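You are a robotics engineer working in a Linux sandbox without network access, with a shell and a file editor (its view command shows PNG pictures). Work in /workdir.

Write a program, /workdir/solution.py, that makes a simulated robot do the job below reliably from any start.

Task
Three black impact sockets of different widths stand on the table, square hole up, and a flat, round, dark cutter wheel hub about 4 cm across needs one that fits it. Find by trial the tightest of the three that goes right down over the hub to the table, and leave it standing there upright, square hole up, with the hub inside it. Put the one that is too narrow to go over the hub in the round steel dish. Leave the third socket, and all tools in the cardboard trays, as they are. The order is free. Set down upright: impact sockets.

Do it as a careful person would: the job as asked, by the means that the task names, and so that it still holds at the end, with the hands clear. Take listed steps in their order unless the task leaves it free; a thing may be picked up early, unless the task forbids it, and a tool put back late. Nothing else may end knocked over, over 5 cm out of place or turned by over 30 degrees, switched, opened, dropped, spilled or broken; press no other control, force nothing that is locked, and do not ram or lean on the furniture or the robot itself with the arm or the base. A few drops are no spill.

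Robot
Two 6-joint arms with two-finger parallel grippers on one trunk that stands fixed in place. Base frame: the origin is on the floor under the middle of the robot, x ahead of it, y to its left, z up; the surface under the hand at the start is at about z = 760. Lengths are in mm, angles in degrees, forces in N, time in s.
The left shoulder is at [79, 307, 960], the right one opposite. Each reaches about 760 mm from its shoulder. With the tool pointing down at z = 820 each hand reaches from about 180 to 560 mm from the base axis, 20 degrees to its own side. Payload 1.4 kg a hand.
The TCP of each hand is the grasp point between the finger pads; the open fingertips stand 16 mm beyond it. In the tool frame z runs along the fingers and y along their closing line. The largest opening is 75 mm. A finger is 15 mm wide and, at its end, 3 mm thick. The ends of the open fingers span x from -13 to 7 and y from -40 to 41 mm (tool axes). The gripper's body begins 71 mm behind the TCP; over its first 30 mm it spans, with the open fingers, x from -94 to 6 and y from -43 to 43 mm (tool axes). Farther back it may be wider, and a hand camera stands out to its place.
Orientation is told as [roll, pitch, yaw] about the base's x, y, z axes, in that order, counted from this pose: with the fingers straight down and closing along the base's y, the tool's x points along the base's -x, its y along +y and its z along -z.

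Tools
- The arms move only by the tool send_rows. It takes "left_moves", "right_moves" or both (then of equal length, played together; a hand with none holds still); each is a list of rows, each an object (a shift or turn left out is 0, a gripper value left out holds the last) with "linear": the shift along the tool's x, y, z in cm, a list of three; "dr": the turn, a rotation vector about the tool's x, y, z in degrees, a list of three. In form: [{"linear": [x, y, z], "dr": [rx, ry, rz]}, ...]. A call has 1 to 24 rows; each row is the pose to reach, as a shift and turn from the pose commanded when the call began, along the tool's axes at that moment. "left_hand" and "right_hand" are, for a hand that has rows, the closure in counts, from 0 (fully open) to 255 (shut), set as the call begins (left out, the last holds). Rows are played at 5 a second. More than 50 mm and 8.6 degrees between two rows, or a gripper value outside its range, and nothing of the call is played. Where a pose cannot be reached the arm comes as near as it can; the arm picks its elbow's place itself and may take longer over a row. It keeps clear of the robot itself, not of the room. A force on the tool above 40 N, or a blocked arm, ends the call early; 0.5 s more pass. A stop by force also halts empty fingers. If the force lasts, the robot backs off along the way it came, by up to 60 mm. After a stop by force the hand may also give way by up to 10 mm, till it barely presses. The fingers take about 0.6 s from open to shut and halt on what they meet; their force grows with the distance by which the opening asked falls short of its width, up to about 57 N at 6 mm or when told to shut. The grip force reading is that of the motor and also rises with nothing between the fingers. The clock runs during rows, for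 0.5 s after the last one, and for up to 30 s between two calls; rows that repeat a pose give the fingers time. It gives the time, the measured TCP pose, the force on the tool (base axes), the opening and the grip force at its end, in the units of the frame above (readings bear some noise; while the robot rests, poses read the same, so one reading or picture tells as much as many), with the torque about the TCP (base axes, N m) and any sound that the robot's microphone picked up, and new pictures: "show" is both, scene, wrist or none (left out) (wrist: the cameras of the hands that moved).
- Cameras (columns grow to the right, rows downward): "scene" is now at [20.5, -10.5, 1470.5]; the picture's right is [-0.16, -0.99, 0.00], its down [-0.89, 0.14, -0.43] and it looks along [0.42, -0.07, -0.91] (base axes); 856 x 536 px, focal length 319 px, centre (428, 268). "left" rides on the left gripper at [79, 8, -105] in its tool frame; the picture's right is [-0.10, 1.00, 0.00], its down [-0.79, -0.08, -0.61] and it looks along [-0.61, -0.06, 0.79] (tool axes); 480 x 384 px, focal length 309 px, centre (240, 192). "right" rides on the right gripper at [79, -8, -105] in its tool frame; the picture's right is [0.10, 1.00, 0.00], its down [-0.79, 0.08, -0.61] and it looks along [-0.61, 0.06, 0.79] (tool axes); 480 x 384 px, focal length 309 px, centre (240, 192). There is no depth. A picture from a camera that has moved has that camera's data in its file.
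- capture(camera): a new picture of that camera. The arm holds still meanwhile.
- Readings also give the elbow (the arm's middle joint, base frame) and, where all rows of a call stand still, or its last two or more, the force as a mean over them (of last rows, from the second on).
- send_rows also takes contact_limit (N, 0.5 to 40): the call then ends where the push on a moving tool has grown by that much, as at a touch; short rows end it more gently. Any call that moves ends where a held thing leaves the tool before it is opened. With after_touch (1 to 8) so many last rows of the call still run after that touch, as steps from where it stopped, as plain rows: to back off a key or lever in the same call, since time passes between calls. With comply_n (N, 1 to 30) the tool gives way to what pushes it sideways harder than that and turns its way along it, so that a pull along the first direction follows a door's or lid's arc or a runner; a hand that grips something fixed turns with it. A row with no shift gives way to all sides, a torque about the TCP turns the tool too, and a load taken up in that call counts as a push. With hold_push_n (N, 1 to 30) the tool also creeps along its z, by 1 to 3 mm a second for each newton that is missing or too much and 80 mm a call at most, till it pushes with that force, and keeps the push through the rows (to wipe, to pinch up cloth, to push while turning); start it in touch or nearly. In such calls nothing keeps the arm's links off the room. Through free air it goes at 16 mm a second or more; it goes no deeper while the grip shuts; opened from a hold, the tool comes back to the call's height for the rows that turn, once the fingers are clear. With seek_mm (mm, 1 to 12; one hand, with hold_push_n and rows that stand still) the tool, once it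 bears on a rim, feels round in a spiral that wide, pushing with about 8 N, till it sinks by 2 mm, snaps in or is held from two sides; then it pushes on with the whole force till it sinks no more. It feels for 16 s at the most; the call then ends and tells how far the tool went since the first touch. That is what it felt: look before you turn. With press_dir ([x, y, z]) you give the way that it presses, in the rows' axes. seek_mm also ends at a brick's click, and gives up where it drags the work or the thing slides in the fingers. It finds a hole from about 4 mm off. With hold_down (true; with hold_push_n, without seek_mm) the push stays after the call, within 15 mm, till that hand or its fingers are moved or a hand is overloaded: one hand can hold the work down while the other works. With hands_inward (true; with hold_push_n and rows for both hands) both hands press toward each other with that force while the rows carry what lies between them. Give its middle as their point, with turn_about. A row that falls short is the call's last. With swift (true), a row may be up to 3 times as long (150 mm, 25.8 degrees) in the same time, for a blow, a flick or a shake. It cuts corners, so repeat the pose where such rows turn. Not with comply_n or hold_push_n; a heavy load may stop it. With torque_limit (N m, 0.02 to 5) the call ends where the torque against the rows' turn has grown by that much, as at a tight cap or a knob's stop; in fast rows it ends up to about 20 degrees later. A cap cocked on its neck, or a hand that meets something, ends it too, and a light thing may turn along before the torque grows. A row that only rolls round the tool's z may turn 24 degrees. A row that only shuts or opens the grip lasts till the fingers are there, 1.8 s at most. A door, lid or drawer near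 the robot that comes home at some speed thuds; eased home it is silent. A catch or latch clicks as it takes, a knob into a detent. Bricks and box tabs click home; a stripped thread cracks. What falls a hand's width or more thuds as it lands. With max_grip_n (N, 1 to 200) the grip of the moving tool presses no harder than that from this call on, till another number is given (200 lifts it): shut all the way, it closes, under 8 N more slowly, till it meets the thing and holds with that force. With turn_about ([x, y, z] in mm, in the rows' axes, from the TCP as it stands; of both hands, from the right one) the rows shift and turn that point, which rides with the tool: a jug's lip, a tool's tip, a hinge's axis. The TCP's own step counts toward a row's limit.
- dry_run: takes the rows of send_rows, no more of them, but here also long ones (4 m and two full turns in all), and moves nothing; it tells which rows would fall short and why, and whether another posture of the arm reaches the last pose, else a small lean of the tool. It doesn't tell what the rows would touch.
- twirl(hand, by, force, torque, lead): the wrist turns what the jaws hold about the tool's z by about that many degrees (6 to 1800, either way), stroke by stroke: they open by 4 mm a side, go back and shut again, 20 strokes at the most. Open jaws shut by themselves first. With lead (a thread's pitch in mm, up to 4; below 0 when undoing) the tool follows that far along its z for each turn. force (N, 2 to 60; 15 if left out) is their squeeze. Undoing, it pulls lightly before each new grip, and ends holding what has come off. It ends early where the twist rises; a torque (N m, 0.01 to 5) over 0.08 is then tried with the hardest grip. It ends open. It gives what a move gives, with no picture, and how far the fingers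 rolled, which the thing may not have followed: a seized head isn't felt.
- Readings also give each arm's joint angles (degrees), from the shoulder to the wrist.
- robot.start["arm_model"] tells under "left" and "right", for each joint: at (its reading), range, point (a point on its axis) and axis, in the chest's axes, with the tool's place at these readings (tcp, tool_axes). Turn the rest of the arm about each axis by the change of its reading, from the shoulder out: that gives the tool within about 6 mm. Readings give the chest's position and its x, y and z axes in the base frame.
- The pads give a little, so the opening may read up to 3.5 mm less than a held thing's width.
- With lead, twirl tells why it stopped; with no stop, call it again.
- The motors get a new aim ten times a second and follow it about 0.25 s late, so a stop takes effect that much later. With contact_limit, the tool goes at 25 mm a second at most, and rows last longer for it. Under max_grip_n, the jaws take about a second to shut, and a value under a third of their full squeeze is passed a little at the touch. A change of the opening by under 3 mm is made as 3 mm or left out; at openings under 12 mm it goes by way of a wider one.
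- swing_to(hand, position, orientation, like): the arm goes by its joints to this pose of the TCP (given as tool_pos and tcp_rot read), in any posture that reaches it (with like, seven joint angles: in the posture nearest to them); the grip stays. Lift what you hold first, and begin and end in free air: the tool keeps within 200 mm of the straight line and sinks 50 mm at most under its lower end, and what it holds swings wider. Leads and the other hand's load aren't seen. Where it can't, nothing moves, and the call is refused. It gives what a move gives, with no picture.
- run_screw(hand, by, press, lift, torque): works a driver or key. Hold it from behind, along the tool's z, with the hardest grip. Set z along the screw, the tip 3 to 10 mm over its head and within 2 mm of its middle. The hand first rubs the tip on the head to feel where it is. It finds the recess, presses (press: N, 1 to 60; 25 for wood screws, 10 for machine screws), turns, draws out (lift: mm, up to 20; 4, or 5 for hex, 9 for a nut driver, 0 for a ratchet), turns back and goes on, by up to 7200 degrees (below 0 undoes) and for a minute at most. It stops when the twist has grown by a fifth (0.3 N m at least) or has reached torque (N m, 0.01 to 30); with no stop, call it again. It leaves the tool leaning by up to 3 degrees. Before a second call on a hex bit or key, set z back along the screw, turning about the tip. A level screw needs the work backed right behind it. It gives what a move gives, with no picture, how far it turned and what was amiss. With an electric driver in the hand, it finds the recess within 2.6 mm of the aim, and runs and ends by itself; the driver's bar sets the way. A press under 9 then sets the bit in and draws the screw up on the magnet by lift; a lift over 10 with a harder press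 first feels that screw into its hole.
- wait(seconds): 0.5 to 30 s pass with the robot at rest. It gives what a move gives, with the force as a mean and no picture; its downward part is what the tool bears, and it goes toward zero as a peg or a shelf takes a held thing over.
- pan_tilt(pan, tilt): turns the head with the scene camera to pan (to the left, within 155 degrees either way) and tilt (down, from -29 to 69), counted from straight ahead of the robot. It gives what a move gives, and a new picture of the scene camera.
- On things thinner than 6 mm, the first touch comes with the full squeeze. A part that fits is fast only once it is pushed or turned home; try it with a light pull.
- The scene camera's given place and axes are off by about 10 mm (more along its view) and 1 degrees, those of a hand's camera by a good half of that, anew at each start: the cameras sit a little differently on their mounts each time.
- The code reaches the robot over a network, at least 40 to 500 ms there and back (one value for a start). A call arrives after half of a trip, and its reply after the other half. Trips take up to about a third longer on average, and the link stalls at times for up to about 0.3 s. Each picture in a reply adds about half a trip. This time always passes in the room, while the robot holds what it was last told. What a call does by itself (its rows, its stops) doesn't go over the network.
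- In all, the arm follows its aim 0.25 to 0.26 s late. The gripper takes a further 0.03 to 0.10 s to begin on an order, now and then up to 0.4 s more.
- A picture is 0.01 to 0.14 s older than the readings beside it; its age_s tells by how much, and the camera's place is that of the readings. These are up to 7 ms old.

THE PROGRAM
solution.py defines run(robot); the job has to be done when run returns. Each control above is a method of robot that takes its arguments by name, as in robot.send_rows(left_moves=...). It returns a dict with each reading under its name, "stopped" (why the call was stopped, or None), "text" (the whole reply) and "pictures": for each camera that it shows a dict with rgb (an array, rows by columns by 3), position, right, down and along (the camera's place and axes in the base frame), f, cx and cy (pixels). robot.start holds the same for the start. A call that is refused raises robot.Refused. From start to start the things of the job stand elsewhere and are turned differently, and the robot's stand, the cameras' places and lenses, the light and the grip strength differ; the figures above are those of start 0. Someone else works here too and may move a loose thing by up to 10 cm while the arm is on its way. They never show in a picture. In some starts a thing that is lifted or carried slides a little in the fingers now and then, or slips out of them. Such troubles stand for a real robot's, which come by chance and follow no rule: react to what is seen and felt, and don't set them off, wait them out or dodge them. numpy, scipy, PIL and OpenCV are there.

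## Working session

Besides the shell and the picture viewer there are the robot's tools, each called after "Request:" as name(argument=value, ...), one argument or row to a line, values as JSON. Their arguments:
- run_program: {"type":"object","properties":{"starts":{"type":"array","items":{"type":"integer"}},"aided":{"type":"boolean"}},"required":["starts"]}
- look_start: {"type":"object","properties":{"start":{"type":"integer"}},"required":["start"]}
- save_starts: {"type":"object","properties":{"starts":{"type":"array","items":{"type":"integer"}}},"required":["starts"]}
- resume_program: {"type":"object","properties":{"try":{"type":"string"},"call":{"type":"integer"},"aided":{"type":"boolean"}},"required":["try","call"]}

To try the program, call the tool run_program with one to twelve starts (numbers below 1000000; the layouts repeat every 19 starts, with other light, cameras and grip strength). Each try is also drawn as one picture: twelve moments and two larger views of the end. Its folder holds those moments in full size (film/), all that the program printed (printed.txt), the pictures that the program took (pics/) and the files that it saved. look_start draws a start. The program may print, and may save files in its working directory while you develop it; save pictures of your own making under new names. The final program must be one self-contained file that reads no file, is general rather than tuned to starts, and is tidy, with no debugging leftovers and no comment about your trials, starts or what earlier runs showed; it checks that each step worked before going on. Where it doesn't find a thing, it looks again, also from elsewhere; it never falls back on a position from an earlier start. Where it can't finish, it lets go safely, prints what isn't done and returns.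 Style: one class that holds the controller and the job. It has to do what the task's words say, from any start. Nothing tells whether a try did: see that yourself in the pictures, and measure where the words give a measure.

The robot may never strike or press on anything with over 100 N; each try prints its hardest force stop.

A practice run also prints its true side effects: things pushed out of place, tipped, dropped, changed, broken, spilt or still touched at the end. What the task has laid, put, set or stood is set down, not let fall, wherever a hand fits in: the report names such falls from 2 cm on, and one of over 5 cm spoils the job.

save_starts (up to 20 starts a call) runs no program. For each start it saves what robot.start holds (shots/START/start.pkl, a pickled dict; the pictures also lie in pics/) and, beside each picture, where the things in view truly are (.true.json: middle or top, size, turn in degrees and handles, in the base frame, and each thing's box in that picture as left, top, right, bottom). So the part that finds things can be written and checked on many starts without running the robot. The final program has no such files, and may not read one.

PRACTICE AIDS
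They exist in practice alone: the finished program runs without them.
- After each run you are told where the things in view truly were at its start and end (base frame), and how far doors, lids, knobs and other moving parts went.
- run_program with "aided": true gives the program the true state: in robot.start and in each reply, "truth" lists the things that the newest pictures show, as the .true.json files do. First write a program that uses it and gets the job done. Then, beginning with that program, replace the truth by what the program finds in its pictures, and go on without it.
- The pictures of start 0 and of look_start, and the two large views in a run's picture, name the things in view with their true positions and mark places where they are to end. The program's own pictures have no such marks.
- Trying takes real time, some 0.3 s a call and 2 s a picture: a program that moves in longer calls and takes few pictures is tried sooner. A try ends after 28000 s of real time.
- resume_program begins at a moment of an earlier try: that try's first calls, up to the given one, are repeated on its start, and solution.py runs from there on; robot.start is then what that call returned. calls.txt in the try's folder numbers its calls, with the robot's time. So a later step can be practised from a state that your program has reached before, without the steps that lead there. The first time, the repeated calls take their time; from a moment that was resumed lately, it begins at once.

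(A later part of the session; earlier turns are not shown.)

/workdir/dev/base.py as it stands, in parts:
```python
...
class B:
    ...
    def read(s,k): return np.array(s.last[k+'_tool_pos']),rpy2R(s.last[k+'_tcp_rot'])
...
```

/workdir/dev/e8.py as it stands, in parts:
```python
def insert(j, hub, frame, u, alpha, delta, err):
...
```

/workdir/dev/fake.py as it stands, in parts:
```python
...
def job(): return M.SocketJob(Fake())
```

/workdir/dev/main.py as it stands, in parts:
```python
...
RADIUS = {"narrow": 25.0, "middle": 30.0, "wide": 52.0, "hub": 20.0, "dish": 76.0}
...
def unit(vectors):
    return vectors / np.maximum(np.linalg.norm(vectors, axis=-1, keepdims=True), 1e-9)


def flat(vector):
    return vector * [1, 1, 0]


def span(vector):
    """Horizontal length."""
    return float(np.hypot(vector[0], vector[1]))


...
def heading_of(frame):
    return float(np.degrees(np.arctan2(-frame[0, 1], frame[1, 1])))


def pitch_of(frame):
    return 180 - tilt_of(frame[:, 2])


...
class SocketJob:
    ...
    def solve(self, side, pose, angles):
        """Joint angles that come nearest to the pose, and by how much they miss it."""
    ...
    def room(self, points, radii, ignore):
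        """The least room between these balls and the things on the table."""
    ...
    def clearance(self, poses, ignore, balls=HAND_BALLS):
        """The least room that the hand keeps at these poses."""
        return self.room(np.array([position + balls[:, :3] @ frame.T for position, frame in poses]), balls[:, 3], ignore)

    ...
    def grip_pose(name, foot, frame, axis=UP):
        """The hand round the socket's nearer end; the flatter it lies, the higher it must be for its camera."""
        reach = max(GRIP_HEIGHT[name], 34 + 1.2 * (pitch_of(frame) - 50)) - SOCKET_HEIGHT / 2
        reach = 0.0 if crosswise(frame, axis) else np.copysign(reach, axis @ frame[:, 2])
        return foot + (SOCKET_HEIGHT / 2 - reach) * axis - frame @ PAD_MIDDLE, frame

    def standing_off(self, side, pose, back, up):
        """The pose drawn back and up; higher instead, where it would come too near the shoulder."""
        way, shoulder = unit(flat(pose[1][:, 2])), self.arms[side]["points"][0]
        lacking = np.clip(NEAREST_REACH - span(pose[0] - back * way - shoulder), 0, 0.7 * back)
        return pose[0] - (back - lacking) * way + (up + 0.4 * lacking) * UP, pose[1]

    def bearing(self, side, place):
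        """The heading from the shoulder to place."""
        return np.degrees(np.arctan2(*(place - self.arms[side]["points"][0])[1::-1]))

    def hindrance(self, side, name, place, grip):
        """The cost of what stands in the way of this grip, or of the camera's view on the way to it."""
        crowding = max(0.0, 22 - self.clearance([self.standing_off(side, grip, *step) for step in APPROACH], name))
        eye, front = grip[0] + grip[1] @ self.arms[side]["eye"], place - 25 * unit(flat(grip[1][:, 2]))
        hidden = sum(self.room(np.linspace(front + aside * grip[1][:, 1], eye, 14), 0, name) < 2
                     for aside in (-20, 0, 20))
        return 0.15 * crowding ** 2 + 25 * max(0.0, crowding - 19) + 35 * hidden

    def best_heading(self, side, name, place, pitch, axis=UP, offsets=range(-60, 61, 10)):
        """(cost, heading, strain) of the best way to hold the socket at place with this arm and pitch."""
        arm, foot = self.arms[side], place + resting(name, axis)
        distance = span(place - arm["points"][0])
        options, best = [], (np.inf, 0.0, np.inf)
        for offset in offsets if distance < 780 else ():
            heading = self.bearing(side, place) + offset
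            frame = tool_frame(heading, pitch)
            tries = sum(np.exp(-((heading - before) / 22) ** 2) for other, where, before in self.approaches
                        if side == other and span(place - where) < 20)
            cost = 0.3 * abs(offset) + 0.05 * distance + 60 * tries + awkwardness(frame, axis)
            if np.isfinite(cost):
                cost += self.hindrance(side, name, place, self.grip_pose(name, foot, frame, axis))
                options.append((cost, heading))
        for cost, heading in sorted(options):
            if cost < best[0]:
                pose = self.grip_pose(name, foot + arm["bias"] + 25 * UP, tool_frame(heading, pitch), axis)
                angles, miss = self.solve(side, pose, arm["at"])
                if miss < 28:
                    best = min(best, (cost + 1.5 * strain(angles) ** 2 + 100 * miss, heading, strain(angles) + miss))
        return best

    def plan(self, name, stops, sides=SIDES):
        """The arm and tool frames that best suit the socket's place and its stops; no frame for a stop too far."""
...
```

```bash
cd /workdir; sed -n 760,1060p dev/main.py; cat dev/wrap.py
```

```text
        return pose

    # Handling

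    def sight(self, name, place, spans, axes):
        """Finds the socket near place with the hand's camera, in the attitude that fits it best."""
        ways = {other: where - self.places[name] for other, where in self.places.items()}
        beside = {other: way for other, way in ways.items() if other == "dish" or span(way) > RADIUS[name] + 12}
        view, fits = dict(self.look(self.side), beside=beside), []
        for axis in axes:
            foot = place + resting(name, axis)
            found = locate(view, name, foot, spans, axis, lean=4.0 if len(axes) == 1 else 8.0)
            if found and np.linalg.norm(found["foot"] - foot) < 16 + np.linalg.norm(spans[:2]):
                fits.append(found)
            if fits and fits[0]["match"] > 0.78 and axis is UP:
                break
        found = max(fits, key=lambda other: other["match"], default=None)
        if not found or (found["axis"] @ axes[0] < 0.8 and found["match"] < 0.66):
            raise RuntimeError("the %s socket is not where it was" % name)
        return found

    def first_look(self, side, name, frame):
        """Looks at the socket from a way off, before coming in with this frame; gives its foot and axis."""
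        self.side, arm, place = side, self.arms[side], self.places[name]
        self.approaches.append((side, place, heading_of(frame)))
        expected = place + arm["bias"]
        position, frame = self.standing_off(side, self.grip_pose(name, expected, frame), 125, 80)
        bearing = np.degrees(np.arctan2(span(expected - position) + 125, position[2] - expected[2] + 35))
        self.move(side, (position, tool_frame(heading_of(frame), min(bearing - 20, pitch_of(frame)))), stride=70)
        by_hub = span(place - self.places["hub"]) < 60
        foot, axis = self.level(side, self.sight(name, expected, (30, 30, 40), [UP] + FALLEN), 5 if by_hub else 12)
        arm["bias"] = foot - resting(name, axis) - place
        self.approaches.pop()
        return foot, axis

    def grip(self, name, foot, axis, frame):
        """Closes in on the socket, with a look after each step, and takes its weight."""
        side, arm, place = self.side, self.arms[self.side], self.places[name]
        self.approaches.append((side, place, heading_of(frame)))
        for number, step in enumerate(APPROACH + APPROACH[-1:] * 6):
            self.move(side, self.standing_off(side, self.grip_pose(name, foot, frame, axis), *step), stride=45)
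            found = self.sight(name, foot - resting(name, axis), 1.3 * strain(arm["goal"]) + 15 * UP, [axis])
            foot, axis = self.level(side, found, 5 if number < 2 else -1)
            if number == 0 or strain(arm["goal"]) < 4:
                arm["bias"] = foot - resting(name, axis) - place
            error = self.grip_pose(name, foot, frame, axis)[0] - self.pose(side)[0]
            back, aside, down = error @ tool_frame(heading_of(frame), 0)
            if abs(aside) < 2 and np.linalg.norm(error) < 3.5:
                break
        if abs(aside) > 6 or abs(down) > 7 or not -15 < back < 7:
            raise RuntimeError("the hand does not settle round the %s socket" % name)
        width, kept = (SOCKET_HEIGHT, [0, 1, 0]) if crosswise(frame, axis) else (2 * RADIUS[name], [1, 0, 1])
        if abs(self.fingers(side, 255) - width + 2) > 6:
            self.fingers(side, 0)
            raise RuntimeError("the fingers missed the %s socket" % name)
        position, frame = self.pose(side)
        along, middle = unit(frame.T @ axis * kept), frame.T @ (foot + SOCKET_HEIGHT / 2 * axis - position)
        self.held = {"name": name, "foot": middle * [1, 0, 1] - SOCKET_HEIGHT / 2 * along, "axis": along}
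        if axis[2] > 0.7:
            self.in_hand(self.look(side))
        self.rest(side)
        position, frame = self.goal(side)
        self.move(side, (position + 3 * UP, frame), load=WEIGHT[name], free=False)

    def pick(self, name, stops):
        """Takes the socket; gives a tool frame for each stop, or None where it has to be taken anew for that."""
        side, frames = self.plan(name, stops)
        foot, axis = self.first_look(side, name, frames[0])
        if axis[2] < 0.7:
            self.tip(name, axis)
            return [None] * len(stops)
        frames = self.plan(name, stops, [side])[1]
        self.grip(name, foot, axis, frames[0])
        return frames[1:] if self.arms[side]["levelled"] else [None] * len(stops)

    def tip(self, name, axis):
        """Takes a fallen socket and sets it down a step nearer to standing upright."""
        cost, side, frame = self.plan_tip(name, self.places[name], axis)
        if not np.isfinite(cost):
            raise RuntimeError("the fallen %s socket is out of reach" % name)
        self.park(self.side, SURVEYS[0][2])
        foot, axis = self.first_look(side, name, frame)
        cost, _, frame = self.plan_tip(name, self.places[name], axis, [side])
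        if axis[2] > 0.7 or not np.isfinite(cost):
            raise RuntimeError("the %s socket does not lie as it seemed to" % name)
        self.grip(name, foot, axis, frame)
        self.skim(self.joint_way(side, self.plan_lay(side, name, pitch_of(frame), self.held["axis"]), 8), 30)
        self.put_down()

    def holding_pose(self, mouth, frame, axis=UP):
        """The pose near this frame that has the held socket's mouth there and its axis along axis."""
        frame = righting(axis).T @ righting(frame @ self.held["axis"]) @ frame
        return mouth - frame @ self.held["foot"], frame

    def lift(self, height):
        """Raises the socket's mouth to at least this height, drawing a stretched arm in as it goes."""
        arm = self.arms[self.side]
        inward = unit(flat(arm["points"][0] - self.mouth()))
        place = flat(self.mouth()) + height * UP + strain(arm["goal"]) * inward
        for _ in range(3):
            if self.mouth()[2] < height - 4:
                self.move(self.side, self.holding_pose(place, self.goal(self.side)[1]), stride=15)

    def skim(self, poses, least=0):
        """Takes the socket along these poses, low over the table till something on the way calls for more."""
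        grounds, rises = np.array([self.least_rise(*pose) for pose in poses + poses[-1:]]).T
        for (position, frame), ground, rise in zip(poses, grounds, np.maximum.accumulate(rises)[1:]):
            self.move(self.side, (flat(position) + (ground + max(rise, least)) * UP, frame), stride=35)

    def carry(self, foot, frame):
        """Carries the socket upright to over foot."""
        self.lift(TABLE + self.arms[self.side]["bias"][2] + LOW_CARRY)
        self.in_hand(self.look(self.side))
        first = self.holding_pose(self.mouth(), self.goal(self.side)[1])
        final = self.holding_pose(foot, frame)
        self.skim(between(first, final, np.linspace(0, 1, int(span(final[0] - first[0]) / 28) + 2)))

    def put_down(self):
        """Lets the socket's weight sink the soft arm till something bears it, and lets go."""
        for _ in range(6):
            self.rest(self.side)
            height = self.pose(self.side)[0][2]
            self.arms[self.side]["load"] = WEIGHT[self.held["name"]]
            self.move(self.side, self.goal(self.side), load=0.0, free=False)
            if height - self.pose(self.side)[0][2] < 4:
                break
        self.let_go()

    def stand(self, foot, frame):
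        """Lowers the socket till the ground bears it, and lets go if that is at foot's height."""
        side = self.side
        for _ in range(12):
            gap = self.mouth()[2] - foot[2]
            if gap < 1.5 or self.pose(side)[0][2] - self.goal(side)[0][2] > 12:
                break
            self.move(side, self.holding_pose(foot + max(gap - 9, -2) * UP, frame), free=gap > 14)
        self.rest(side)
        self.move(side, self.goal(side), load=0.0, free=False)
        self.in_hand(self.look(side))
        if self.mouth()[2] - foot[2] > 8:
            self.move(side, self.goal(side), load=WEIGHT[self.held["name"]], free=False)
            return False
        name, place = self.held["name"], flat(self.mouth()) + foot[2] * UP
        self.let_go()
        self.places[name] = place - self.arms[side]["bias"]
        if tilt_of(self.sight(name, place, (0, 0, 10), [UP] + FALLEN)["axis"]) > 7:
            raise RuntimeError("the %s socket does not stand upright" % name)
        return True

    def let_go(self):
        side, self.held = self.side, None
        if self.fingers(side, 0) < 70:
            raise RuntimeError("the fingers do not open")
        self.rest(side)
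        self.move(side, self.standing_off(side, self.goal(side), 45, 30), stride=20)

    def find_hub(self, frame):
        """Carries the socket to beside the hub, from where the hand's camera sees all of it."""
        hub = self.places["hub"] + self.arms[self.side]["bias"]
        ahead = unit(flat(frame[:, 2]))
        aside = np.cross(UP, ahead) * np.copysign(1, np.cross(ahead, self.mouth() - hub)[2])
        for out, back in ((61, 18), (76, 30), (-66, 24)):
            self.carry(hub - back * ahead + out * aside, frame)
            found = locate(self.in_hand(self.look(self.side)), "hub", hub, (30, 30, 20), lean=2.0)
            if found and found["spread"] < 2.5:
                return found["foot"]
        raise RuntimeError("the hub is not where it was")

    def track_hub(self, hub):
        """The hub's foot by a new picture from above it, or None where that does not show it."""
        found = locate(self.in_hand(self.look(self.side)), "hub", hub, (0, 0, 7.5), lean=1.5, rise=2.0)
        if found and abs(found["foot"][2] - hub[2]) < 11:
            return found["foot"] + HUB_HEIGHT * (found["axis"] - UP)
        return None

    def over_hub(self, hub, frame, ahead, height, lean, free):
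        way, lean = unit(flat(frame[:, 2])), np.radians(lean)
        mouth = hub + ahead * way + (HUB_HEIGHT + height) * UP
        self.move(self.side, self.holding_pose(mouth, frame, np.cos(lean) * UP - np.sin(lean) * way), free=free)

    def try_on_hub(self, frame):
        """Centres the held socket over the hub and lowers it; gives the hub's foot and whether it went down."""
        hub, way, seen = self.find_hub(frame), unit(flat(frame[:, 2])), False
        self.lift(hub[2] + HUB_HEIGHT + 13)
        for height in (13, 10, 7, 7, 7, 7):
            self.over_hub(hub, frame, HOVER_AHEAD, height, HOVER_LEAN, True)
            found = self.track_hub(hub)
            if found is not None:
                hub, seen = found, True
            miss = self.mouth() - hub - HOVER_AHEAD * way - HUB_HEIGHT * UP
            if miss[2] < 9 and abs(miss @ way) < 2.5 and abs(np.cross(way, miss)[2]) < 1.3:
                break
        if not seen:
            raise RuntimeError("the hub is not under the socket")
        for step in HOOK:
            self.over_hub(hub, frame, *step, False)
        self.in_hand(self.look(self.side))
        return hub, self.mouth()[2] - hub[2] < 0.6 * HUB_HEIGHT

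    def slide_home(self):
        """Slides the hub back inside the socket, if it has been pushed far; gives their place on the table."""
        way = flat(self.hub_home + self.arms[self.side]["bias"] - self.mouth())
        if span(way) > 28:
            position, frame = self.goal(self.side)
            self.move(self.side, (position + way, frame), stride=10, free=False)
        return flat(self.mouth())

    def put_in_dish(self, frame):
        """Centres the held socket over the dish by the rings that the hand's camera sees, and stands it there."""
        dish = self.places["dish"] + self.arms[self.side]["bias"]
        self.carry(dish, frame)
        self.lift(dish[2] + DISH_RIM[1] + 10)
        for _ in range(3):
            feet = grid(dish, (100, 100, 4), (3, 3, 4))
            shift = flat(feet[ring_merits(self.in_hand(self.look(self.side)), feet, 2.0).argmax()] - dish)
            if span(shift) > 60:
                break
            dish = dish + 0.8 * shift
            self.move(self.side, self.holding_pose(flat(dish) + self.mouth()[2] * UP, frame))
            if span(shift) < 25 and self.stand(dish + DISH_FLOOR[1] * UP, frame):
                return
        raise RuntimeError("the dish is not where it was")

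    def set_aside(self):
        """Stands the held socket on the table between dish and wide socket, where both arms reach it well."""
        side, name, bias = self.side, self.held["name"], self.arms[self.side]["bias"]
        pitch = pitch_of(self.holding_pose(self.mouth(), self.goal(side)[1])[1])
        spots = self.free_spots(name, (-42, -20, 20))
        costs = [self.best_heading(side, name, spot, pitch)[0] + 0.2 * span(spot + bias - self.mouth())
                 + max(600, *[span(spot - arm["points"][0]) for arm in self.arms.values()]) for spot in spots]
        for spot in peaks(spots, -np.array(costs), 3, 45):
            frame = tool_frame(self.best_heading(side, name, spot, pitch)[1], pitch)
            self.carry(spot + bias, frame)
            if self.stand(spot + bias, frame):
                return
        raise RuntimeError("there is no free place for the socket")

    # The job

    def take_narrow(self):
        """Tries the narrow socket on the hub and takes it to the dish, as far as one arm can."""
        hub, dish = self.places["hub"] + HUB_HEIGHT * UP, self.places["dish"] + DISH_FLOOR[1] * UP
        frames = self.pick("narrow", [dish] if self.too_narrow else [hub, dish])
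        if not self.too_narrow and frames[0] is not None:
            if self.try_on_hub(frames[0])[1]:
                raise RuntimeError("the narrowest socket came down beside the hub")
            self.too_narrow = True
        if self.too_narrow and frames[-1] is not None:
            self.put_in_dish(frames[-1])
            self.dished = True

    def take_middle(self):
        """Tries the middle socket on the hub, if this arm reaches that, and leaves it there once it is down."""
        frame, = self.pick("middle", [self.places["hub"]])
        if frame is None:
            return
        for _ in range(4):
            foot, down = self.try_on_hub(frame)
            if down and self.stand(self.slide_home() + foot[2] * UP, frame):
                self.places["hub"], self.seated = flat(self.places["middle"]) + TABLE * UP, True
                return
        raise RuntimeError("the middle socket does not go down over the hub")

    def free_hands(self):
        """Stands a held socket on a free spot; failing that, lowers it where it is."""
        try:
            if self.held and (self.pose(self.side)[1] @ self.held["axis"])[2] > 0.7:
                self.set_aside()
        finally:
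            if self.held:
                self.put_down()

    def check(self):
        """Looks over the table with free hands; gives what is still to be done."""
        self.free_hands()
        self.survey()
        self.dished = self.dished and span(self.places["narrow"] - self.places["dish"]) < 45
        self.seated = self.seated and span(self.places["middle"] - self.places["hub"]) < 30

    def run(self):
        """Looks at the table and does the next thing that it calls for, till nothing is left."""
        for rounds_left in reversed(range(ROUNDS)):
            try:
                self.check()
                if self.dished and self.seated:
                    print("Done: the narrowest socket stands in the dish, the next one over the hub.")
                    return
                stuck = self.too_narrow and not self.seated and rounds_left < ROUNDS / 2
                if rounds_left > 1:
                    (self.take_middle if self.dished or stuck else self.take_narrow)()
            except (RuntimeError, self.robot.Refused) as trouble:
                print("Starting over:", trouble)
        if not self.dished:
            print("Not done: the socket that is too narrow does not stand in the dish.")
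        if not self.seated:
            print("Not done: no socket stands over the hub.")


def run(robot):
    SocketJob(robot).run()


# ---- development wrapper ----
import pickle, traceback
class Tap:
    def __init__(s, robot):
        s.r = robot; s.start = robot.start; s.Refused = robot.Refused; s.log = [('start', robot.start)]; s.tag = ''; s.notes = []; s.t = 0; s.truth = {}
        s.keep(robot.start)
    def keep(s, r):
        s.t = r.get('t', s.t)
        for o in r.get('truth') or []:
            for k, n in (('loose impact', 'narrow'), ('large impact', 'middle'), ('cutter wheel', 'hub'), ('steel parts', 'dish'), ('giant', 'wide')):
                if o['name'].startswith(k) and 'centre' in o: s.truth[n] = (np.array(o['centre']) - [0, 0, {'hub': 7, 'dish': 21, 'wide': 42}.get(n, 28)], o.get('tilt'))
    def __getattr__(s, name):
        def call(**kw):
            r = getattr(s.r, name)(**kw); s.keep(r)
            s.log.append((s.tag, {**{k: v for k, v in r.items() if k != 'text'}, 'call': name, 'kw': kw})); return r
        return call
    def say(s, *a): s.notes.append('%3d %5.1f ' % (len(s.log) - 1, s.t) + ' '.join(str(x) for x in a))
def _trace(name, after=None):
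    f = getattr(SocketJob, name)
    def g(self, *a, **kw):
        old = self.robot.tag; self.robot.tag = old + '/' + name
        try:
            r = f(self, *a, **kw)
        except Exception as e:
            if not hasattr(e, 'told'): e.told = self.robot.say('EXC', self.robot.tag, repr(e))
            raise
        finally:
            self.robot.tag = old
        if after: after(self, r, *a, **kw)
        return r
    setattr(SocketJob, name, g)
def _tr(j, n): return j.robot.truth.get(n, (np.full(3, np.nan), None))
_trace('survey', lambda j, r: j.robot.say('survey', {k: (v - _tr(j, k)[0] if j.robot.truth else v).round().tolist() for k, v in j.places.items()}))
_trace('plan', lambda j, r, *a: j.robot.say('plan', r[0], 'pitch', round(180 - tilt_of(r[1][0][:, 2])), [None if f is None else round(heading_of(f)) for f in r[1]]))
_trace('pick', lambda j, r, *a: j.robot.say('picked eye', j.arms[j.side]['eye_shift'], 'bend', Rot.from_matrix(j.arms[j.side]['bend']).as_rotvec(degrees=True), 'bias', j.arms[j.side]['bias'], 'w', j.last[j.side + '_gripper_width'], 'q3', round(j.measured_angles(j.side)[2])))
_trace('in_hand', lambda j, r, *a: j.robot.say('  inhand', j.held['foot'] + 40 * j.held['axis'], 'tilt', np.degrees((j.pose(j.side)[1] @ j.held['axis'])[:2]), 'true', *_tr(j, j.held['name']), 'mouth', j.mouth()))
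def _hub(j, r, *a):
    t = _tr(j, j.held['name'])[0] - _tr(j, 'hub')[0] + 28 * (UP - j.pose(j.side)[1] @ j.held['axis'])
    if r is not None: j.robot.say('  hub rel', j.mouth() - r - 14 * UP, 'true', t - [0, 0, 14])
    else: j.robot.say('  hub none, true', t - [0, 0, 14])
_trace('find_hub', _hub); _trace('track_hub', _hub)
_trace('stand', lambda j, r, foot, *a: j.robot.say('stood', r, 'aim', foot, 'true', {k: (v[0].tolist(), v[1]) for k, v in j.robot.truth.items() if k in ('narrow', 'middle')}))
_trace('try_on_hub', lambda j, r, *a: j.robot.say('trial', r[1], j.mouth() - r[0], 'true', *_tr(j, j.held['name']), 'hub', _tr(j, 'hub')[0]))
_trace('first_look', lambda j, r, side, name, fr: j.robot.say('first', side, name, 'axis', r[1] * 100, 'bias', j.arms[side]['bias'], 'true', *_tr(j, name)))
_trace('grip', lambda j, r, name, foot, axis, fr: j.robot.say('gripped', j.side, 'head', round(heading_of(fr)), 'axis', j.held['axis'] * 100, 'w', j.last[j.side + '_gripper_width'], 'q3', round(j.measured_angles(j.side)[2])))
_trace('slide_home', lambda j, r: j.robot.say('slide', r - flat(j.hub_home + j.arms[j.side]['bias'])))
_trace('put_down', lambda j, r: j.robot.say('put down', j.pose(j.side)[0], j.measured_angles(j.side)))
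for _n in ('tip', 'skim', 'carry', 'lift', 'let_go', 'put_in_dish', 'set_aside', 'over_hub', 'park'): _trace(_n)
def _look(j, r, side):
    j.robot.log[-1][1]['view'] = {k: r[k] for k in ('eye', 'axes')}; j.robot.log[-1][1]['held'] = dict(j.held) if j.held else None; j.robot.log[-1][1]['pose'] = j.pose(side)
_trace('look', _look)
def _move(j, r, side, *a, **kw):
    j.robot.log[-1][1]['arm'] = {k: np.copy(j.arms[side][k]) for k in ('goal', 'load')}; j.robot.log[-1][1]['meas'] = j.measured_angles(side)
_trace('move', _move)
def _swing(j, r, side, angles):
    m = j.measured_angles(side); j.robot.log[-1][1].update(aim=np.copy(angles), meas=m, side=side, lever=-j.forward(side, m)[2][2] / 1000, J=j.forward(side, m)[2])
_trace('swing', _swing)
_locate = locate
def locate(view, name, foot, spans, *a, **kw):
    r = _locate(view, name, foot, spans, *a, **kw)
    if name != 'hub' and _tap and (r or kw.get('lean') != 8.0): _tap.say('  locate', name, *(('d', r['foot'] - foot, 'ax', r['axis'] * 57.3, 'sup %.2f m %.2f n %d' % (r['support'], r['match'], r['agreed'])) if r else ('none',)), 'true', _tap.truth.get(name, [0])[0])
    return r
_tap = None
def run(robot):
    global _tap
    np.set_printoptions(suppress=True, precision=1, linewidth=200, floatmode='fixed')
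    _tap = tap = Tap(robot)
    try:
        if 'arm_model' not in robot.start or globals().get('ORIG'):
            log = pickle.load(open('/workdir/runs/%s/log.pkl' % ORIG, 'rb')); now = tap.start; tap.start = log[0][1]; tap.log[0] = log[0]
            job = SocketJob(tap); job.places = job.read_table(make_view([r for t, r in log if r.get('call') == 'pan_tilt'][0]['pictures']['scene']))
            job.hub_home = job.places['hub']; job.last = tap.wait(seconds=0.5); job.rest('left'); job.rest('right'); job.__dict__.update(globals().get('STATE', {})); job.run()
        else:
            SocketJob(tap).run()
    except Exception:
        traceback.print_exc(limit=-3)
    finally:
        pickle.dump(tap.log, open('log.pkl', 'wb')); open('notes.txt', 'w').write('\n'.join(tap.notes) + '\n')
```

```bash
cd /workdir; cat dev/fake.py; cat dev/chain.py; cat dev/moved.py; cat dev/e17.py; ls shots | head -50; ls runs | tail -20
```

```text
import sys; sys.path.insert(0,'/workdir/dev')
from dv import *; import main as M
class Fake:
    Refused=KeyError
    def __init__(s,run='023_start48'): s.start=pickle.load(open('/workdir/runs/%s/log.pkl'%run,'rb'))[0][1]
def job(): return M.SocketJob(Fake())
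# offline: plans the whole chain from a fallen socket to an upright one
import sys; sys.path.insert(0,'/workdir/dev')
from fake import *; import time
from multiprocessing import Pool
RUNS=['037_start21','037_start8','037_start15','037_start6','037_start9','036_start4','023_start48']
V={}
for run in RUNS:
    r=[r for t,r in pickle.load(open('/workdir/runs/%s/log.pkl'%run,'rb')) if r.get('call')=='pan_tilt'][0]; V[run]=M.make_view(r['pictures']['scene'])
def one(seed):
    g=np.random.default_rng(seed); run=RUNS[seed%len(RUNS)]; j=job(); j.scene=V[run]; j.places=j.read_table(j.scene); P=j.places; name='narrow'
    while True:
        p=P['hub']+[g.uniform(-50,80),g.uniform(-190,90),0]
        if all(M.span(p-w)>M.RADIUS[o]+28 for o,w in P.items() if o!=name): break
    h=g.uniform(-180,180); ax=np.array([np.cos(np.radians(h)),np.sin(np.radians(h)),-.05]) if seed%6 else -M.UP
    P[name]=p; out='%2d hub %s at %s h%4d:'%(seed,P['hub'][:2],(p-P['hub'])[:2].round(),h if seed%6 else 999); t=time.time()
    for k in range(5):
        cost,side,fr=j.plan_tip(name,P[name],ax)
        if not np.isfinite(cost): return out+' UNREACHABLE'
        gp=j.grip_pose(name,P[name]+M.resting(name,ax),fr,ax); cl=j.clearance([j.standing_off(side,gp,*s) for s in M.APPROACH],name)
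        cross=M.crosswise(fr,ax); held=M.unit(fr.T@ax*([0,1,0] if cross else [1,0,1]))
        try: pos,f2=j.plan_lay(side,name,M.pitch_of(fr),held)
        except RuntimeError as e: return out+' NOPLACE'
        ax=f2@held; spot=M.flat(pos-(j.grip_pose(name,M.resting(name,ax),f2,ax)[0]))+760*M.UP
        q,miss=j.solve(side,(pos,f2),j.arms[side]['at'])
        out+=' | %s%s p%d c%d cl%d -> %s t%d e%d m%d cl%d'%(side[0],'X' if cross else '',M.pitch_of(fr)+.5,cost,cl,(spot-P['hub'])[:2].round(),M.tilt_of(ax),q[2],miss,j.clearance([(pos-30*M.UP,f2)],name))
        P[name]=spot
        if ax[2]>.7: return out+' OK %ds'%(time.time()-t)
        ax=M.unit(M.flat(ax))-.05*M.UP
    return out+' LOOP'
if __name__=='__main__':
    np.set_printoptions(precision=0)
    for o in Pool(2).imap(one,range(int(sys.argv[1]),int(sys.argv[2]))): print(o.replace('. ',' ').replace('.]',']').replace('  ',' '))
import sys; sys.path.insert(0,'/workdir/dev')
from dv import *
for run in sorted(glob.glob('runs/'+sys.argv[1])):
    try: L=pickle.load(open(run+'/log.pkl','rb'))
    except Exception: continue
    for n in NAMES:
        p0=None; touched=False
        for i,(t,r) in enumerate(L):
            p,o=truth(r,n)
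            if p is not None:
                if p0 is None: p0=p
                elif np.linalg.norm(p-p0)>30:
                    print(run[5:],n,i,p0[:2],p[:2],'d %.0f'%np.linalg.norm(p-p0),'r %.0f -> %.0f'%tuple(min(np.hypot(q[0]-60,q[1]-s) for s in(300,-300)) for q in(p0,p))); break
                elif np.linalg.norm(p-p0)>2.5: break

# topples a socket at a random place near the hub, then runs the job
_run = SocketJob.run
def _job(self):
    tap = self.robot; g = np.random.default_rng(int(abs(tap.start['left_tool_pos'][0] * 10 + tap.start['right_tool_pos'][1] * 1000)))
    name = "middle" if g.random() < 0.4 else "narrow"
    for k in range(4):
        try:
            self.check(); P = self.places
            while True:
                spot = P["hub"] + [g.uniform(-30, 50), g.uniform(-150, 90), 0]
                if all(span(spot - w) > RADIUS[o] + 45 for o, w in P.items() if o != name): break
            frame, = self.pick(name, [spot])
            if not self.held: break
            frame = self.goal(self.side)[1] if frame is None else frame
            self.carry(spot + self.arms[self.side]["bias"], frame); self.lift(TABLE + 35)
            p, f = self.goal(self.side)
            self.move(self.side, (p, f @ Rot.from_euler("z", g.choice([-75, 75]), degrees=True).as_matrix()))
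            self.move(self.side, self.goal(self.side), load=WEIGHT[name] * 0.5, free=False)
            self.let_go(); break
        except (RuntimeError, tap.Refused) as e: print("setup:", e)
    tap.wait(seconds=2.0); tap.capture(camera="scene"); tap.say("lying", name, tap.truth[name])
    _run(self)
SocketJob.run = _job
ROUNDS = 16
0
1
10
11
12
13
14
15
16
17
18
2
3
4
5
6
7
8
9
034_start13
034_start7
035_start7
036_start4
036_start8
037_start15
037_start2
037_start21
037_start3
037_start40
037_start6
037_start8
037_start9
038_start21
039_start11
039_start12
039_start2
039_start4
039_start5
039_start8
```

```bash
cd /workdir; cat > dev/planbench.py <<'EOF'
# offline: the plan for a socket that has been moved by up to 100 mm
import sys; sys.path.insert(0,'/workdir/dev')
from fake import *; import time, json
from multiprocessing import Pool
def layout(s):
    T=json.load(open(glob.glob('/workdir/shots/%d/pics/*scene*.true.json'%s)[0])); T=T if isinstance(T,list) else T.get('things',T); P={}
    for o in T:
        for k,n in (('loose impact','narrow'),('large impact','middle'),('cutter wheel','hub'),('steel parts','dish'),('giant','wide')):
            if o['name'].startswith(k): c=o.get('centre') or o.get('middle'); P[n]=np.array([c[0],c[1],760.])
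    return P
def one(seed):
    g=np.random.default_rng(seed); s=seed%19; j=job(); j.places=P=layout(s); name='narrow' if seed%4 else 'middle'
    while True:
        a=g.uniform(0,6.283); d=g.uniform(40,100)*np.array([np.cos(a),np.sin(a),0]); p=P[name]+d
        if all(M.span(p-w)>M.RADIUS[o]+M.RADIUS[name]+8 for o,w in P.items() if o!=name): break
    P[name]=p; out='%3d L%2d %s hub %s at %s:'%(seed,s,name[0],P['hub'][:2].round(),(p-P['hub'])[:2].round()); worst=99
    stops=[P['hub']+14*M.UP,P['dish']+13*M.UP] if name=='narrow' else [P['hub']]
    for k in range(int(sys.argv[3])):
        try: side,fr=j.plan(name,stops)
        except RuntimeError: return -99,out+' UNREACHABLE'
        gp=j.grip_pose(name,p,fr[0]); cl=j.clearance([j.standing_off(side,gp,*s) for s in M.APPROACH],name)
        eye,front=gp[0]+gp[1]@j.arms[side]['eye'],p-25*M.unit(M.flat(gp[1][:,2]))
        hid=sum(j.room(np.linspace(front+aside*gp[1][:,1],eye,14),0,name)<2 for aside in (-20,0,20))
        q,miss=j.solve(side,gp,j.arms[side]['at'])
        out+=' | %s p%d o%d cl%d h%d e%d %s'%(side[0],M.pitch_of(fr[0])+.5,M.heading_of(fr[0])-j.bearing(side,p),cl,hid,q[2],''.join('-' if f is None else '+' for f in fr[1:]))
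        j.approaches.append((side,p,M.heading_of(fr[0]))); worst=min(worst,cl)
    return worst,out
if __name__=='__main__':
    np.set_printoptions(precision=0)
    R=Pool(2).map(one,range(int(sys.argv[1]),int(sys.argv[2])))
    print(np.percentile([r[0] for r in R],[0,2,5,10,25,50]))
    for w,o in sorted(R)[:int(sys.argv[4])]: print(o.replace('. ',' ').replace('.]',']').replace('  ',' '))
EOF
export OMP_NUM_THREADS=1; time python dev/planbench.py 0 152 1 16
```

```text
[-4.  2.  3.  7. 16. 21.]
116 L 2 m hub [650 50] at [ 83 202]: | l p55 o20 cl-4 h0 e46 +
 88 L12 m hub [500  0] at [ 62 199]: | l p52 o60 cl-2 h0 e83 +
 21 L 2 n hub [650 50] at [ 49 -144]: | r p55 o0 cl0 h1 e56 ++
 7 L 7 n hub [500 -50] at [ 69 -153]: | r p26 o0 cl2 h1 e77 ++
145 L12 n hub [500  0] at [ 15 -133]: | r p26 o10 cl2 h0 e89 ++
 55 L17 n hub [500 -50] at [ 106 -180]: | r p55 o-30 cl2 h0 e97 ++
 43 L 5 n hub [450  0] at [ 35 -135]: | r p55 o0 cl2 h0 e131 ++
121 L 7 n hub [500 -50] at [ 94 -167]: | r p55 o-20 cl2 h0 e105 ++
 49 L11 n hub [500 -50] at [ 37 -134]: | r p55 o10 cl2 h0 e121 ++
114 L 0 n hub [450 -50] at [ 53 -148]: | r p26 o20 cl3 h2 e98 ++
 69 L12 n hub [500  0] at [ -3 -135]: | r p26 o-60 cl3 h0 e83 ++
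 86 L10 n hub [500 -50] at [ 22 -134]: | r p26 o29 cl3 h1 e89 ++
 91 L15 n hub [600 50] at [ 84 -152]: | r p55 o-20 cl3 h0 e60 ++
 14 L14 n hub [500  0] at [ 90 -154]: | r p44 o-20 cl4 h0 e90 ++
 57 L 0 n hub [450 -50] at [ 93 -151]: | r p44 o-20 cl6 h0 e108 ++
 45 L 7 n hub [500 -50] at [ -4 -132]: | r p44 o-60 cl7 h0 e99 ++
real	1m34.078s
user	3m5.030s
sys	0m1.027s
```

```bash
cd /workdir; cp dev/main.py dev/main_v9.py; python - <<'EOF'
import re
s=open('dev/main.py').read()
s=s.replace("return 0.15 * crowding ** 2 + 25 * max(0.0, crowding - 19) + 35 * hidden","return 0.15 * crowding ** 2 + 25 * max(0.0, crowding - 19) + 120 * max(0.0, crowding - 22) + 35 * hidden")
s=s.replace("0.05 * distance + 60 * tries + awk","0.05 * distance + 60 * min(tries, 4) + awk")
open('dev/main.py','w').write(s)
EOF
export OMP_NUM_THREADS=1; time python dev/planbench.py 0 60 5 10; grep -n pan_tilt runs/039_start4/calls.txt | head -5; grep -n pan_tilt runs/039_start2/calls.txt | head -12;  grep -n pan_tilt runs/039_start12/calls.txt | head -12
```

```text
[-1.  0.  2.  2.  7. 12.]
 21 L 2 n hub [650 50] at [ 49 -144]: | r p55 o0 cl0 h1 e56 ++ | r p55 o0 cl0 h1 e56 ++ | r p55 o0 cl0 h1 e56 ++ | r p55 o0 cl0 h1 e56 ++ | r p55 o0 cl0 h1 e56 ++
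 24 L 5 m hub [450  0] at [ 9 176]: | r p44 o20 cl15 h0 e58 + | r p44 o30 cl13 h0 e52 + | r p44 o0 cl3 h0 e63 + | r p44 o30 cl13 h0 e52 + | l p44 o60 cl0 h0 e109 +
 35 L16 n hub [500 50] at [ 149 -138]: | r p44 o-30 cl22 h0 e49 ++ | r p52 o-40 cl27 h0 e54 ++ | r p44 o-30 cl22 h0 e49 ++ | r p52 o-40 cl27 h0 e54 ++ | r p38 o10 cl0 h0 e44 ++
 49 L11 n hub [500 -50] at [ 37 -134]: | r p55 o10 cl2 h0 e121 ++ | r p26 o-60 cl1 h0 e73 ++ | r p38 o60 cl15 h3 e82 ++ | r p55 o10 cl2 h0 e121 ++ | r p26 o-60 cl1 h0 e73 ++
 7 L 7 n hub [500 -50] at [ 69 -153]: | r p26 o0 cl2 h1 e77 ++ | r p38 o50 cl11 h3 e79 ++ | r p26 o0 cl2 h1 e77 ++ | r p38 o50 cl11 h3 e79 ++ | r p32 o20 cl4 h3 e85 ++
 55 L17 n hub [500 -50] at [ 106 -180]: | r p55 o-30 cl2 h0 e97 ++ | r p38 o30 cl16 h3 e78 ++ | r p26 o-10 cl3 h1 e61 ++ | r p32 o60 cl4 h2 e48 ++ | r p55 o-30 cl2 h0 e97 ++
 43 L 5 n hub [450  0] at [ 35 -135]: | r p55 o0 cl2 h0 e131 ++ | l p44 o-29 cl12 h0 e60 +- | r p38 o59 cl13 h3 e95 ++ | r p55 o0 cl2 h0 e131 ++ | l p44 o-39 cl12 h0 e51 +-
 45 L 7 n hub [500 -50] at [ -4 -132]: | r p44 o-60 cl7 h0 e99 ++ | r p26 o30 cl2 h0 e98 ++ | l p48 o-10 cl14 h0 e53 +- | r p44 o-60 cl7 h0 e99 ++ | r p26 o30 cl2 h0 e98 ++
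 14 L14 n hub [500  0] at [ 90 -154]: | r p44 o-20 cl4 h0 e90 ++ | r p44 o-60 cl3 h0 e61 ++ | r p44 o-20 cl4 h0 e90 ++ | r p38 o29 cl19 h3 e78 ++ | r p44 o-60 cl3 h0 e61 ++
 57 L 0 n hub [450 -50] at [ 93 -151]: | r p44 o-20 cl6 h0 e108 ++ | r p44 o-60 cl8 h0 e86 ++ | r p26 o60 cl8 h1 e73 ++ | r p44 o-40 cl6 h0 e100 ++ | r p26 o10 cl5 h1 e86 ++
11:11 10.1 s pan_tilt
32:32 31.4 s pan_tilt
57:57 58.8 s pan_tilt
83:83 88.2 s pan_tilt
103:103 113.0 s pan_tilt
12:12 10.8 s pan_tilt
34:34 31.6 s pan_tilt
81:81 74.3 s pan_tilt
151:151 135.3 s pan_tilt
283:283 253.0 s pan_tilt
346:346 320.4 s pan_tilt
412:412 391.2 s pan_tilt
471:471 457.4 s pan_tilt
537:537 529.4 s pan_tilt
601:601 594.2 s pan_tilt
667:667 661.0 s pan_tilt
738:738 731.7 s pan_tilt
12:12 10.6 s pan_tilt
83:83 72.6 s pan_tilt
105:105 94.4 s pan_tilt
134:134 124.8 s pan_tilt
152:152 146.3 s pan_tilt
183:183 177.7 s pan_tilt
205:205 202.3 s pan_tilt
235:235 233.1 s pan_tilt
257:257 257.0 s pan_tilt
275:275 278.1 s pan_tilt
305:305 308.9 s pan_tilt
327:327 333.7 s pan_tilt
real	3m11.052s
user	6m0.120s
sys	0m0.667s
```

```bash
cd /workdir; (cat dev/main.py dev/wrap.py; echo "ORIG='039_start4'; ROUNDS=12; STATE={}") > solution.py
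```

```text
(no output)
```

Request:
resume_program(
  try="039_start4",
  call=32,
  aided=true,
)

```text
start 4: the program ran to its end; ended at 274 s after 261 calls; force stops 0; side effects: none; picture: runs/040_start4/film.png
truly, at the start (base frame, mm): large impact socket middle [540.0, 120.0, 788.0], turned -90.0 degrees; cutter wheel hub middle [500.0, 0.0, 767.0], turned -90.0 degrees; loose impact socket middle [560.0, -100.0, 788.0], turned -90.0 degrees; dish top [510.0, -250.0, 774.0], turned -90.0 degrees; giant impact socket middle [500.0, 270.0, 802.0], turned -90.0 degrees; steel parts dish middle [510.0, -250.0, 781.0], turned -90.0 degrees; coin middle [630.0, -190.0, 761.0], turned -90.0 degrees; lot ticket middle [680.0, -280.0, 760.0], turned -90.0 degrees; steel flat bar middle [450.0, -570.0, 764.0], turned -90.0 degrees
truly, at the end (base frame, mm): large impact socket middle [508.0, 4.0, 788.0], turned -103.0 degrees; loose impact socket middle [516.0, -246.0, 802.0], turned -143.0 degrees; dish top [510.0, -250.0, 774.0], turned -90.0 degrees; giant impact socket middle [500.0, 270.0, 802.0], turned -90.0 degrees; steel flat bar middle [450.0, -570.0, 764.0], turned -90.0 degrees; steel parts dish middle [510.0, -250.0, 781.0], turned -90.0 degrees; vice jaw middle [375.0, -760.0, 830.0], slid to 0.0 (shut 0.0, open 80.0); vice screw bar middle [301.0, -760.0, 806.0], turned to 0.0 degrees (shut 0.0, open 200.0); oily rag middle [669.0, -533.0, 761.0], its own corners [[551.0, -413.0, 761.0], [550.0, -651.0, 761.0], [783.0, -656.0, 761.0], [790.0, -416.0, 761.0]], 100% lying open; oil sprayer trigger middle [623.0, -780.0, 985.0], turned to -0.0 degrees (shut 0.0, open 20.0)
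truly, parts that move: vice jaw slides from 0 (shut) to 80 (open) mm: 0 at the start, 0 to 0 on the way, 0 at the end; vice screw bar turns from 0 (shut) to 200 (open) degrees: 0 at the start, 0 to 0 on the way, 0 at the end; oil sprayer trigger turns from 0 (shut) to 20 (open) degrees: -0 at the start, -0 to -0 on the way, -0 at the end; cash box key turns from 0 (shut) to 90 (open) degrees: 0 at the start, 0 to 0 on the way, 0 at the end; pliers handle turns from 0 (shut) to 32 (open) degrees: 1.2 at the start, 0.8 to 1.2 on the way, 0.8 at the end
Done: the narrowest socket stands in the dish, the next one over the hub.
```

```bash
cd /workdir; cut -c1-200 runs/040_start4/notes.txt | head -70; (cat dev/main.py dev/wrap.py; echo "ORIG='039_start2'; ROUNDS=12; STATE={'too_narrow':True,'dished':True}") > solution.py
```

```text
  4  37.4 survey {'dish': [-12.0, -3.0, 0.0], 'wide': [-7.0, -5.0, 0.0], 'middle': [-10.0, -5.0, 0.0], 'narrow': [-10.0, -3.0, 0.0], 'hub': [-11.0, -5.0, 0.0]}
  4  37.4 plan right pitch 38 [56, 35, 6]
 14  48.7   locate narrow d [ 4.8 -6.0 -6.8] ax [ 9.8 14.1 54.7] sup 0.81 m 0.59 n 60 true [ 567.0 -153.0  760.0]
 14  48.7   locate narrow d [ 13.1  -5.7 -14.1] ax [ 9.7 13.9 54.7] sup 0.80 m 0.59 n 59 true [ 567.0 -153.0  760.0]
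 14  48.7   locate narrow d [  9.0   1.2 -14.0] ax [ 9.9 14.2 54.6] sup 0.81 m 0.60 n 60 true [ 567.0 -153.0  760.0]
 14  48.7   locate narrow d [  1.0   1.3 -14.2] ax [ 9.5 14.0 54.8] sup 0.81 m 0.60 n 60 true [ 567.0 -153.0  760.0]
 14  48.7   locate narrow d [ -3.1  -5.7 -14.3] ax [ 9.5 13.9 54.8] sup 0.81 m 0.59 n 60 true [ 567.0 -153.0  760.0]
 14  48.7   locate narrow d [  1.0 -12.6 -14.4] ax [ 9.5 13.6 54.8] sup 0.80 m 0.58 n 59 true [ 567.0 -153.0  760.0]
 14  48.7   locate narrow d [  9.0 -12.6 -14.6] ax [ 9.8 13.6 54.8] sup 0.78 m 0.58 n 56 true [ 567.0 -153.0  760.0]
 14  48.7   locate narrow d [ 82.7 115.4 -52.2] ax [55.2 13.3 -8.0] sup 0.70 m 0.42 n 44 true [ 567.0 -153.0  760.0]
 14  48.7   locate narrow d [ 38.9  51.2 -20.8] ax [21.9 52.5 -7.3] sup 0.67 m 0.43 n 42 true [ 567.0 -153.0  760.0]
 14  48.7   locate narrow d [ 16.8  -2.6 -11.3] ax [ 3.0 57.1  3.8] sup 0.64 m 0.45 n 43 true [ 567.0 -153.0  760.0]
 14  48.7   locate narrow d [ 51.1  68.1 -51.0] ax [-46.9  32.3   6.4] sup 0.70 m 0.50 n 46 true [ 567.0 -153.0  760.0]
 14  48.7   locate narrow d [ 37.1  48.6 -45.5] ax [-46.2  33.2   6.9] sup 0.73 m 0.52 n 48 true [ 567.0 -153.0  760.0]
 14  48.7   locate narrow d [ 61.9  77.0 -46.4] ax [-52.6  22.2   5.0] sup 0.74 m 0.47 n 46 true [ 567.0 -153.0  760.0]
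 14  48.7   locate narrow d [ 33.4  57.7 -39.3] ax [-35.1 -37.3  25.6] sup 0.65 m 0.47 n 48 true [ 567.0 -153.0  760.0]
 14  48.7   locate narrow d [  5.9   5.7 -10.9] ax [-31.6 -47.6  -4.8] sup 0.67 m 0.44 n 44 true [ 567.0 -153.0  760.0]
 14  48.7   locate narrow d [ 14.7  -0.5 -10.9] ax [-31.4 -47.7  -4.4] sup 0.69 m 0.44 n 45 true [ 567.0 -153.0  760.0]
 14  48.7   locate narrow d [ 51.4  65.1 -37.7] ax [ 47.4 -32.2   1.9] sup 0.72 m 0.45 n 44 true [ 567.0 -153.0  760.0]
 14  48.7   locate narrow d [ 59.1  76.2 -40.5] ax [ 53.5 -20.5   1.4] sup 0.69 m 0.53 n 42 true [ 567.0 -153.0  760.0]
 14  48.7   locate narrow d [ 27.6  28.6 -20.5] ax [ -8.8 -13.0 -55.1] sup 0.69 m 0.48 n 51 true [ 567.0 -153.0  760.0]
 14  48.7 first right narrow axis [17.2 24.8 95.3] bias [  9.7   1.1 -14.3] true [ 567.0 -153.0  760.0] 0
 14  48.7 plan right pitch 38 [56, 35, 6]
 18  56.3   locate narrow d [1.6 2.9 2.9] ax [ 7.3 11.1 55.7] sup 0.77 m 0.53 n 53 true [ 567.0 -153.0  760.0]
 21  58.7   locate narrow d [0.7 2.4 1.4] ax [ 6.5  9.9 56.1] sup 0.76 m 0.50 n 51 true [ 567.0 -153.0  760.0]
 24  61.1   locate narrow d [ 1.7  3.5 13.4] ax [ 3.6  6.0 56.9] sup 0.76 m 0.61 n 41 true [ 567.0 -153.0  760.0]
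 27  63.5   locate narrow d [ -2.0  -1.6 -12.0] ax [ 5.3  9.0 56.3] sup 0.66 m 0.41 n 46 true [ 567.0 -153.0  760.0]
 30  65.9   locate narrow d [1.8 2.7 7.8] ax [ 3.5  5.4 56.9] sup 0.82 m 0.66 n 45 true [ 567.0 -153.0  760.0]
 33  68.3   locate narrow d [-1.0 -1.9 -7.5] ax [ 4.7  7.3 56.6] sup 0.71 m 0.47 n 46 true [ 567.0 -153.0  760.0]
 36  70.6   locate narrow d [ 0.3 -0.2 -1.0] ax [ 4.3  6.3 56.8] sup 0.74 m 0.44 n 46 true [ 567.0 -153.0  760.0]
 39  72.9   locate narrow d [0.7 0.1 9.1] ax [ 3.6  5.9 56.9] sup 0.80 m 0.63 n 44 true [ 567.0 -153.0  760.0]
 42  75.3   locate narrow d [-0.7 -1.4 -7.6] ax [ 4.6  7.8 56.6] sup 0.74 m 0.48 n 48 true [ 567.0 -153.0  760.0]
 45  77.7   locate narrow d [-0.0 -0.4 -1.5] ax [ 4.5  6.0 56.8] sup 0.76 m 0.46 n 47 true [ 567.0 -153.0  760.0]
 48  81.0   locate narrow none true [ 567.0 -153.0  760.0]
 48  81.0   locate narrow none true [ 567.0 -153.0  760.0]
 48  81.0   locate narrow none true [ 567.0 -153.0  760.0]
 48  81.0   locate narrow none true [ 567.0 -153.0  760.0]
 48  81.0   locate narrow none true [ 567.0 -153.0  760.0]
 49  82.9   inhand [ 5.2  0.0 -2.8] tilt [3.9 6.3] true [ 567.0 -153.0  760.0] 1 mouth [ 564.6 -155.3  758.4]
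 51  84.5 gripped right head 56 axis [-72.5  -0.0 -68.8] w 44.2 q3 82
 51  84.5 picked eye [  3.6  -5.4 -17.1] bend [0.0 0.0 0.0] bias [10.0  3.3 -5.0] w 44.2 q3 82
 54  86.8   locate narrow none true [ 563.0 -155.0  767.0]
 54  86.8   locate narrow none true [ 563.0 -155.0  767.0]
 54  86.8   locate narrow none true [ 563.0 -155.0  767.0]
 54  86.8   locate narrow none true [ 563.0 -155.0  767.0]
 54  86.8   locate narrow none true [ 563.0 -155.0  767.0]
 55  88.7   inhand [ 5.2  0.0 -2.8] tilt [-0.0  0.5] true [ 563.0 -155.0  767.0] 6 mouth [ 565.0 -153.9  766.9]
 76 105.7   inhand [ 4.5  0.2 -2.2] tilt [-1.2 -0.6] true [527.0 -86.0 761.0] 3 mouth [530.8 -83.6 760.8]
 82 111.8   locate narrow d [-1.1 -1.3  3.9] ax [ 0.3 -0.6 57.3] sup 1.00 m 0.90 n 89 true [527.0 -86.0 760.0]
 82 111.8 stood True aim [526.5 -86.9 755.0] true {'middle': ([540.0, 120.0, 760.0], 0), 'narrow': ([527.0, -86.0, 760.0], 0)}
 92 121.4 survey {'dish': [-12.0, -3.0, 0.0], 'wide': [-7.0, -5.0, 0.0], 'middle': [-10.0, -5.0, 0.0], 'narrow': [-10.0, -4.0, 0.0], 'hub': [-11.0, -5.0, 0.0]}
 92 121.4 plan right pitch 44 [25, 35, 6]
100 131.3   locate narrow d [ 4.4 -1.6  0.8] ax [ 0.4  0.0 57.3] sup 1.00 m 0.94 n 87 true [527.0 -86.0 760.0]
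100 131.3 first right narrow axis [  0.0   0.0 100.0] bias [15.3  1.8 -3.3] true [527.0 -86.0 760.0] 0
100 131.3 plan right pitch 44 [25, 35, 6]
104 135.3   locate narrow d [-0.2  1.0  1.2] ax [ 0.0 -0.4 57.3] sup 1.00 m 0.92 n 89 true [527.0 -86.0 760.0]
107 137.8   locate narrow d [-1.3  1.9  1.1] ax [-0.3 -0.2 57.3] sup 0.99 m 0.85 n 88 true [527.0 -86.0 760.0]
110 140.2   locate narrow d [-1.2  4.0  0.7] ax [-0.5 -0.4 57.3] sup 0.91 m 0.77 n 81 true [527.0 -86.0 760.0]
113 142.6   locate narrow d [-0.5  0.4  0.2] ax [-0.1 -0.2 57.3] sup 0.83 m 0.70 n 74 true [527.0 -86.0 760.0]
116 146.2   inhand [ 3.9 -0.1 -2.5] tilt [ 2.0 -0.2] true [528.0 -86.0 760.0] 0 mouth [528.7 -81.8 759.3]
118 148.1 gripped right head 25 axis [-72.6  -1.8 -68.8] w 44.2 q3 103
118 148.1 picked eye [  3.6  -5.4 -17.1] bend [ 0.4  0.1 -0.4] bias [11.8  8.2 -0.6] w 44.2 q3 103
121 150.0   inhand [ 3.6  0.2 -2.7] tilt [0.2 0.6] true [527.0 -87.0 774.0] 1 mouth [530.2 -82.9 775.4]
126 153.8   inhand [ 3.5  0.4 -2.2] tilt [0.4 0.9] true [519.0 -62.0 774.0] 2 mouth [521.1 -56.9 774.4]
126 153.8   hub rel [ 17.7 -60.7  -0.8] true [ 18.8 -62.4   0.0]
133 159.3   inhand [ 3.6  0.3 -1.7] tilt [-8.6 -5.7] true [495.0  -4.0 790.0] 10 mouth [503.6   3.9 791.4]
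133 159.3   hub rel [ 1.9  0.6 15.6] true [-0.8 -1.2 16.5]
136 161.5   inhand [ 3.5  0.0 -1.9] tilt [-4.6 -4.1] true [491.0  -7.0 783.0] 7 mouth [497.0   0.0 784.4]
136 161.5   hub rel [-4.6 -2.7  8.1] true [-6.7 -5.0  9.2]
143 167.5   inhand [ 3.5 -0.1 -1.7] tilt [-0.3 -0.9] true [504.0   2.0 774.0] 3 mouth [507.6   7.5 775.5]
```

Request:
resume_program(
  try="039_start2",
  call=283,
  aided=true,
)

```text
start 2: the program ran to its end; ended at 597 s after 344 calls; force stops 0; side effects: none; picture: runs/041_start2/film.png
truly, at the start (base frame, mm): large impact socket middle [690.0, 170.0, 788.0], turned -90.0 degrees; cutter wheel hub middle [650.0, 50.0, 767.0], turned -90.0 degrees; loose impact socket middle [710.0, -50.0, 788.0], turned -90.0 degrees; dish top [660.0, -200.0, 774.0], turned -90.0 degrees; giant impact socket middle [650.0, 320.0, 802.0], turned -90.0 degrees; steel parts dish middle [660.0, -200.0, 781.0], turned -90.0 degrees
truly, at the end (base frame, mm): large impact socket middle [652.0, 51.0, 788.0], turned -56.0 degrees; loose impact socket middle [664.0, -205.0, 802.0], turned -111.0 degrees; dish top [663.0, -204.0, 774.0], turned -94.0 degrees; giant impact socket middle [650.0, 320.0, 802.0], turned -90.0 degrees; vice screw bar middle [451.0, -710.0, 806.0], turned to 0.0 degrees (shut 0.0, open 200.0); steel flat bar middle [600.0, -520.0, 764.0], turned -90.0 degrees; vice jaw middle [525.0, -710.0, 830.0], slid to 0.0 (shut 0.0, open 80.0)
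truly, parts that move: vice jaw slides from 0 (shut) to 80 (open) mm: 0 at the start, 0 to 0 on the way, 0 at the end; pliers handle turns from 0 (shut) to 32 (open) degrees: 1.2 at the start, 0.8 to 1.2 on the way, 1.2 at the end; vice screw bar turns from 0 (shut) to 200 (open) degrees: 0 at the start, 0 to 0 on the way, 0 at the end
Done: the narrowest socket stands in the dish, the next one over the hub.
```

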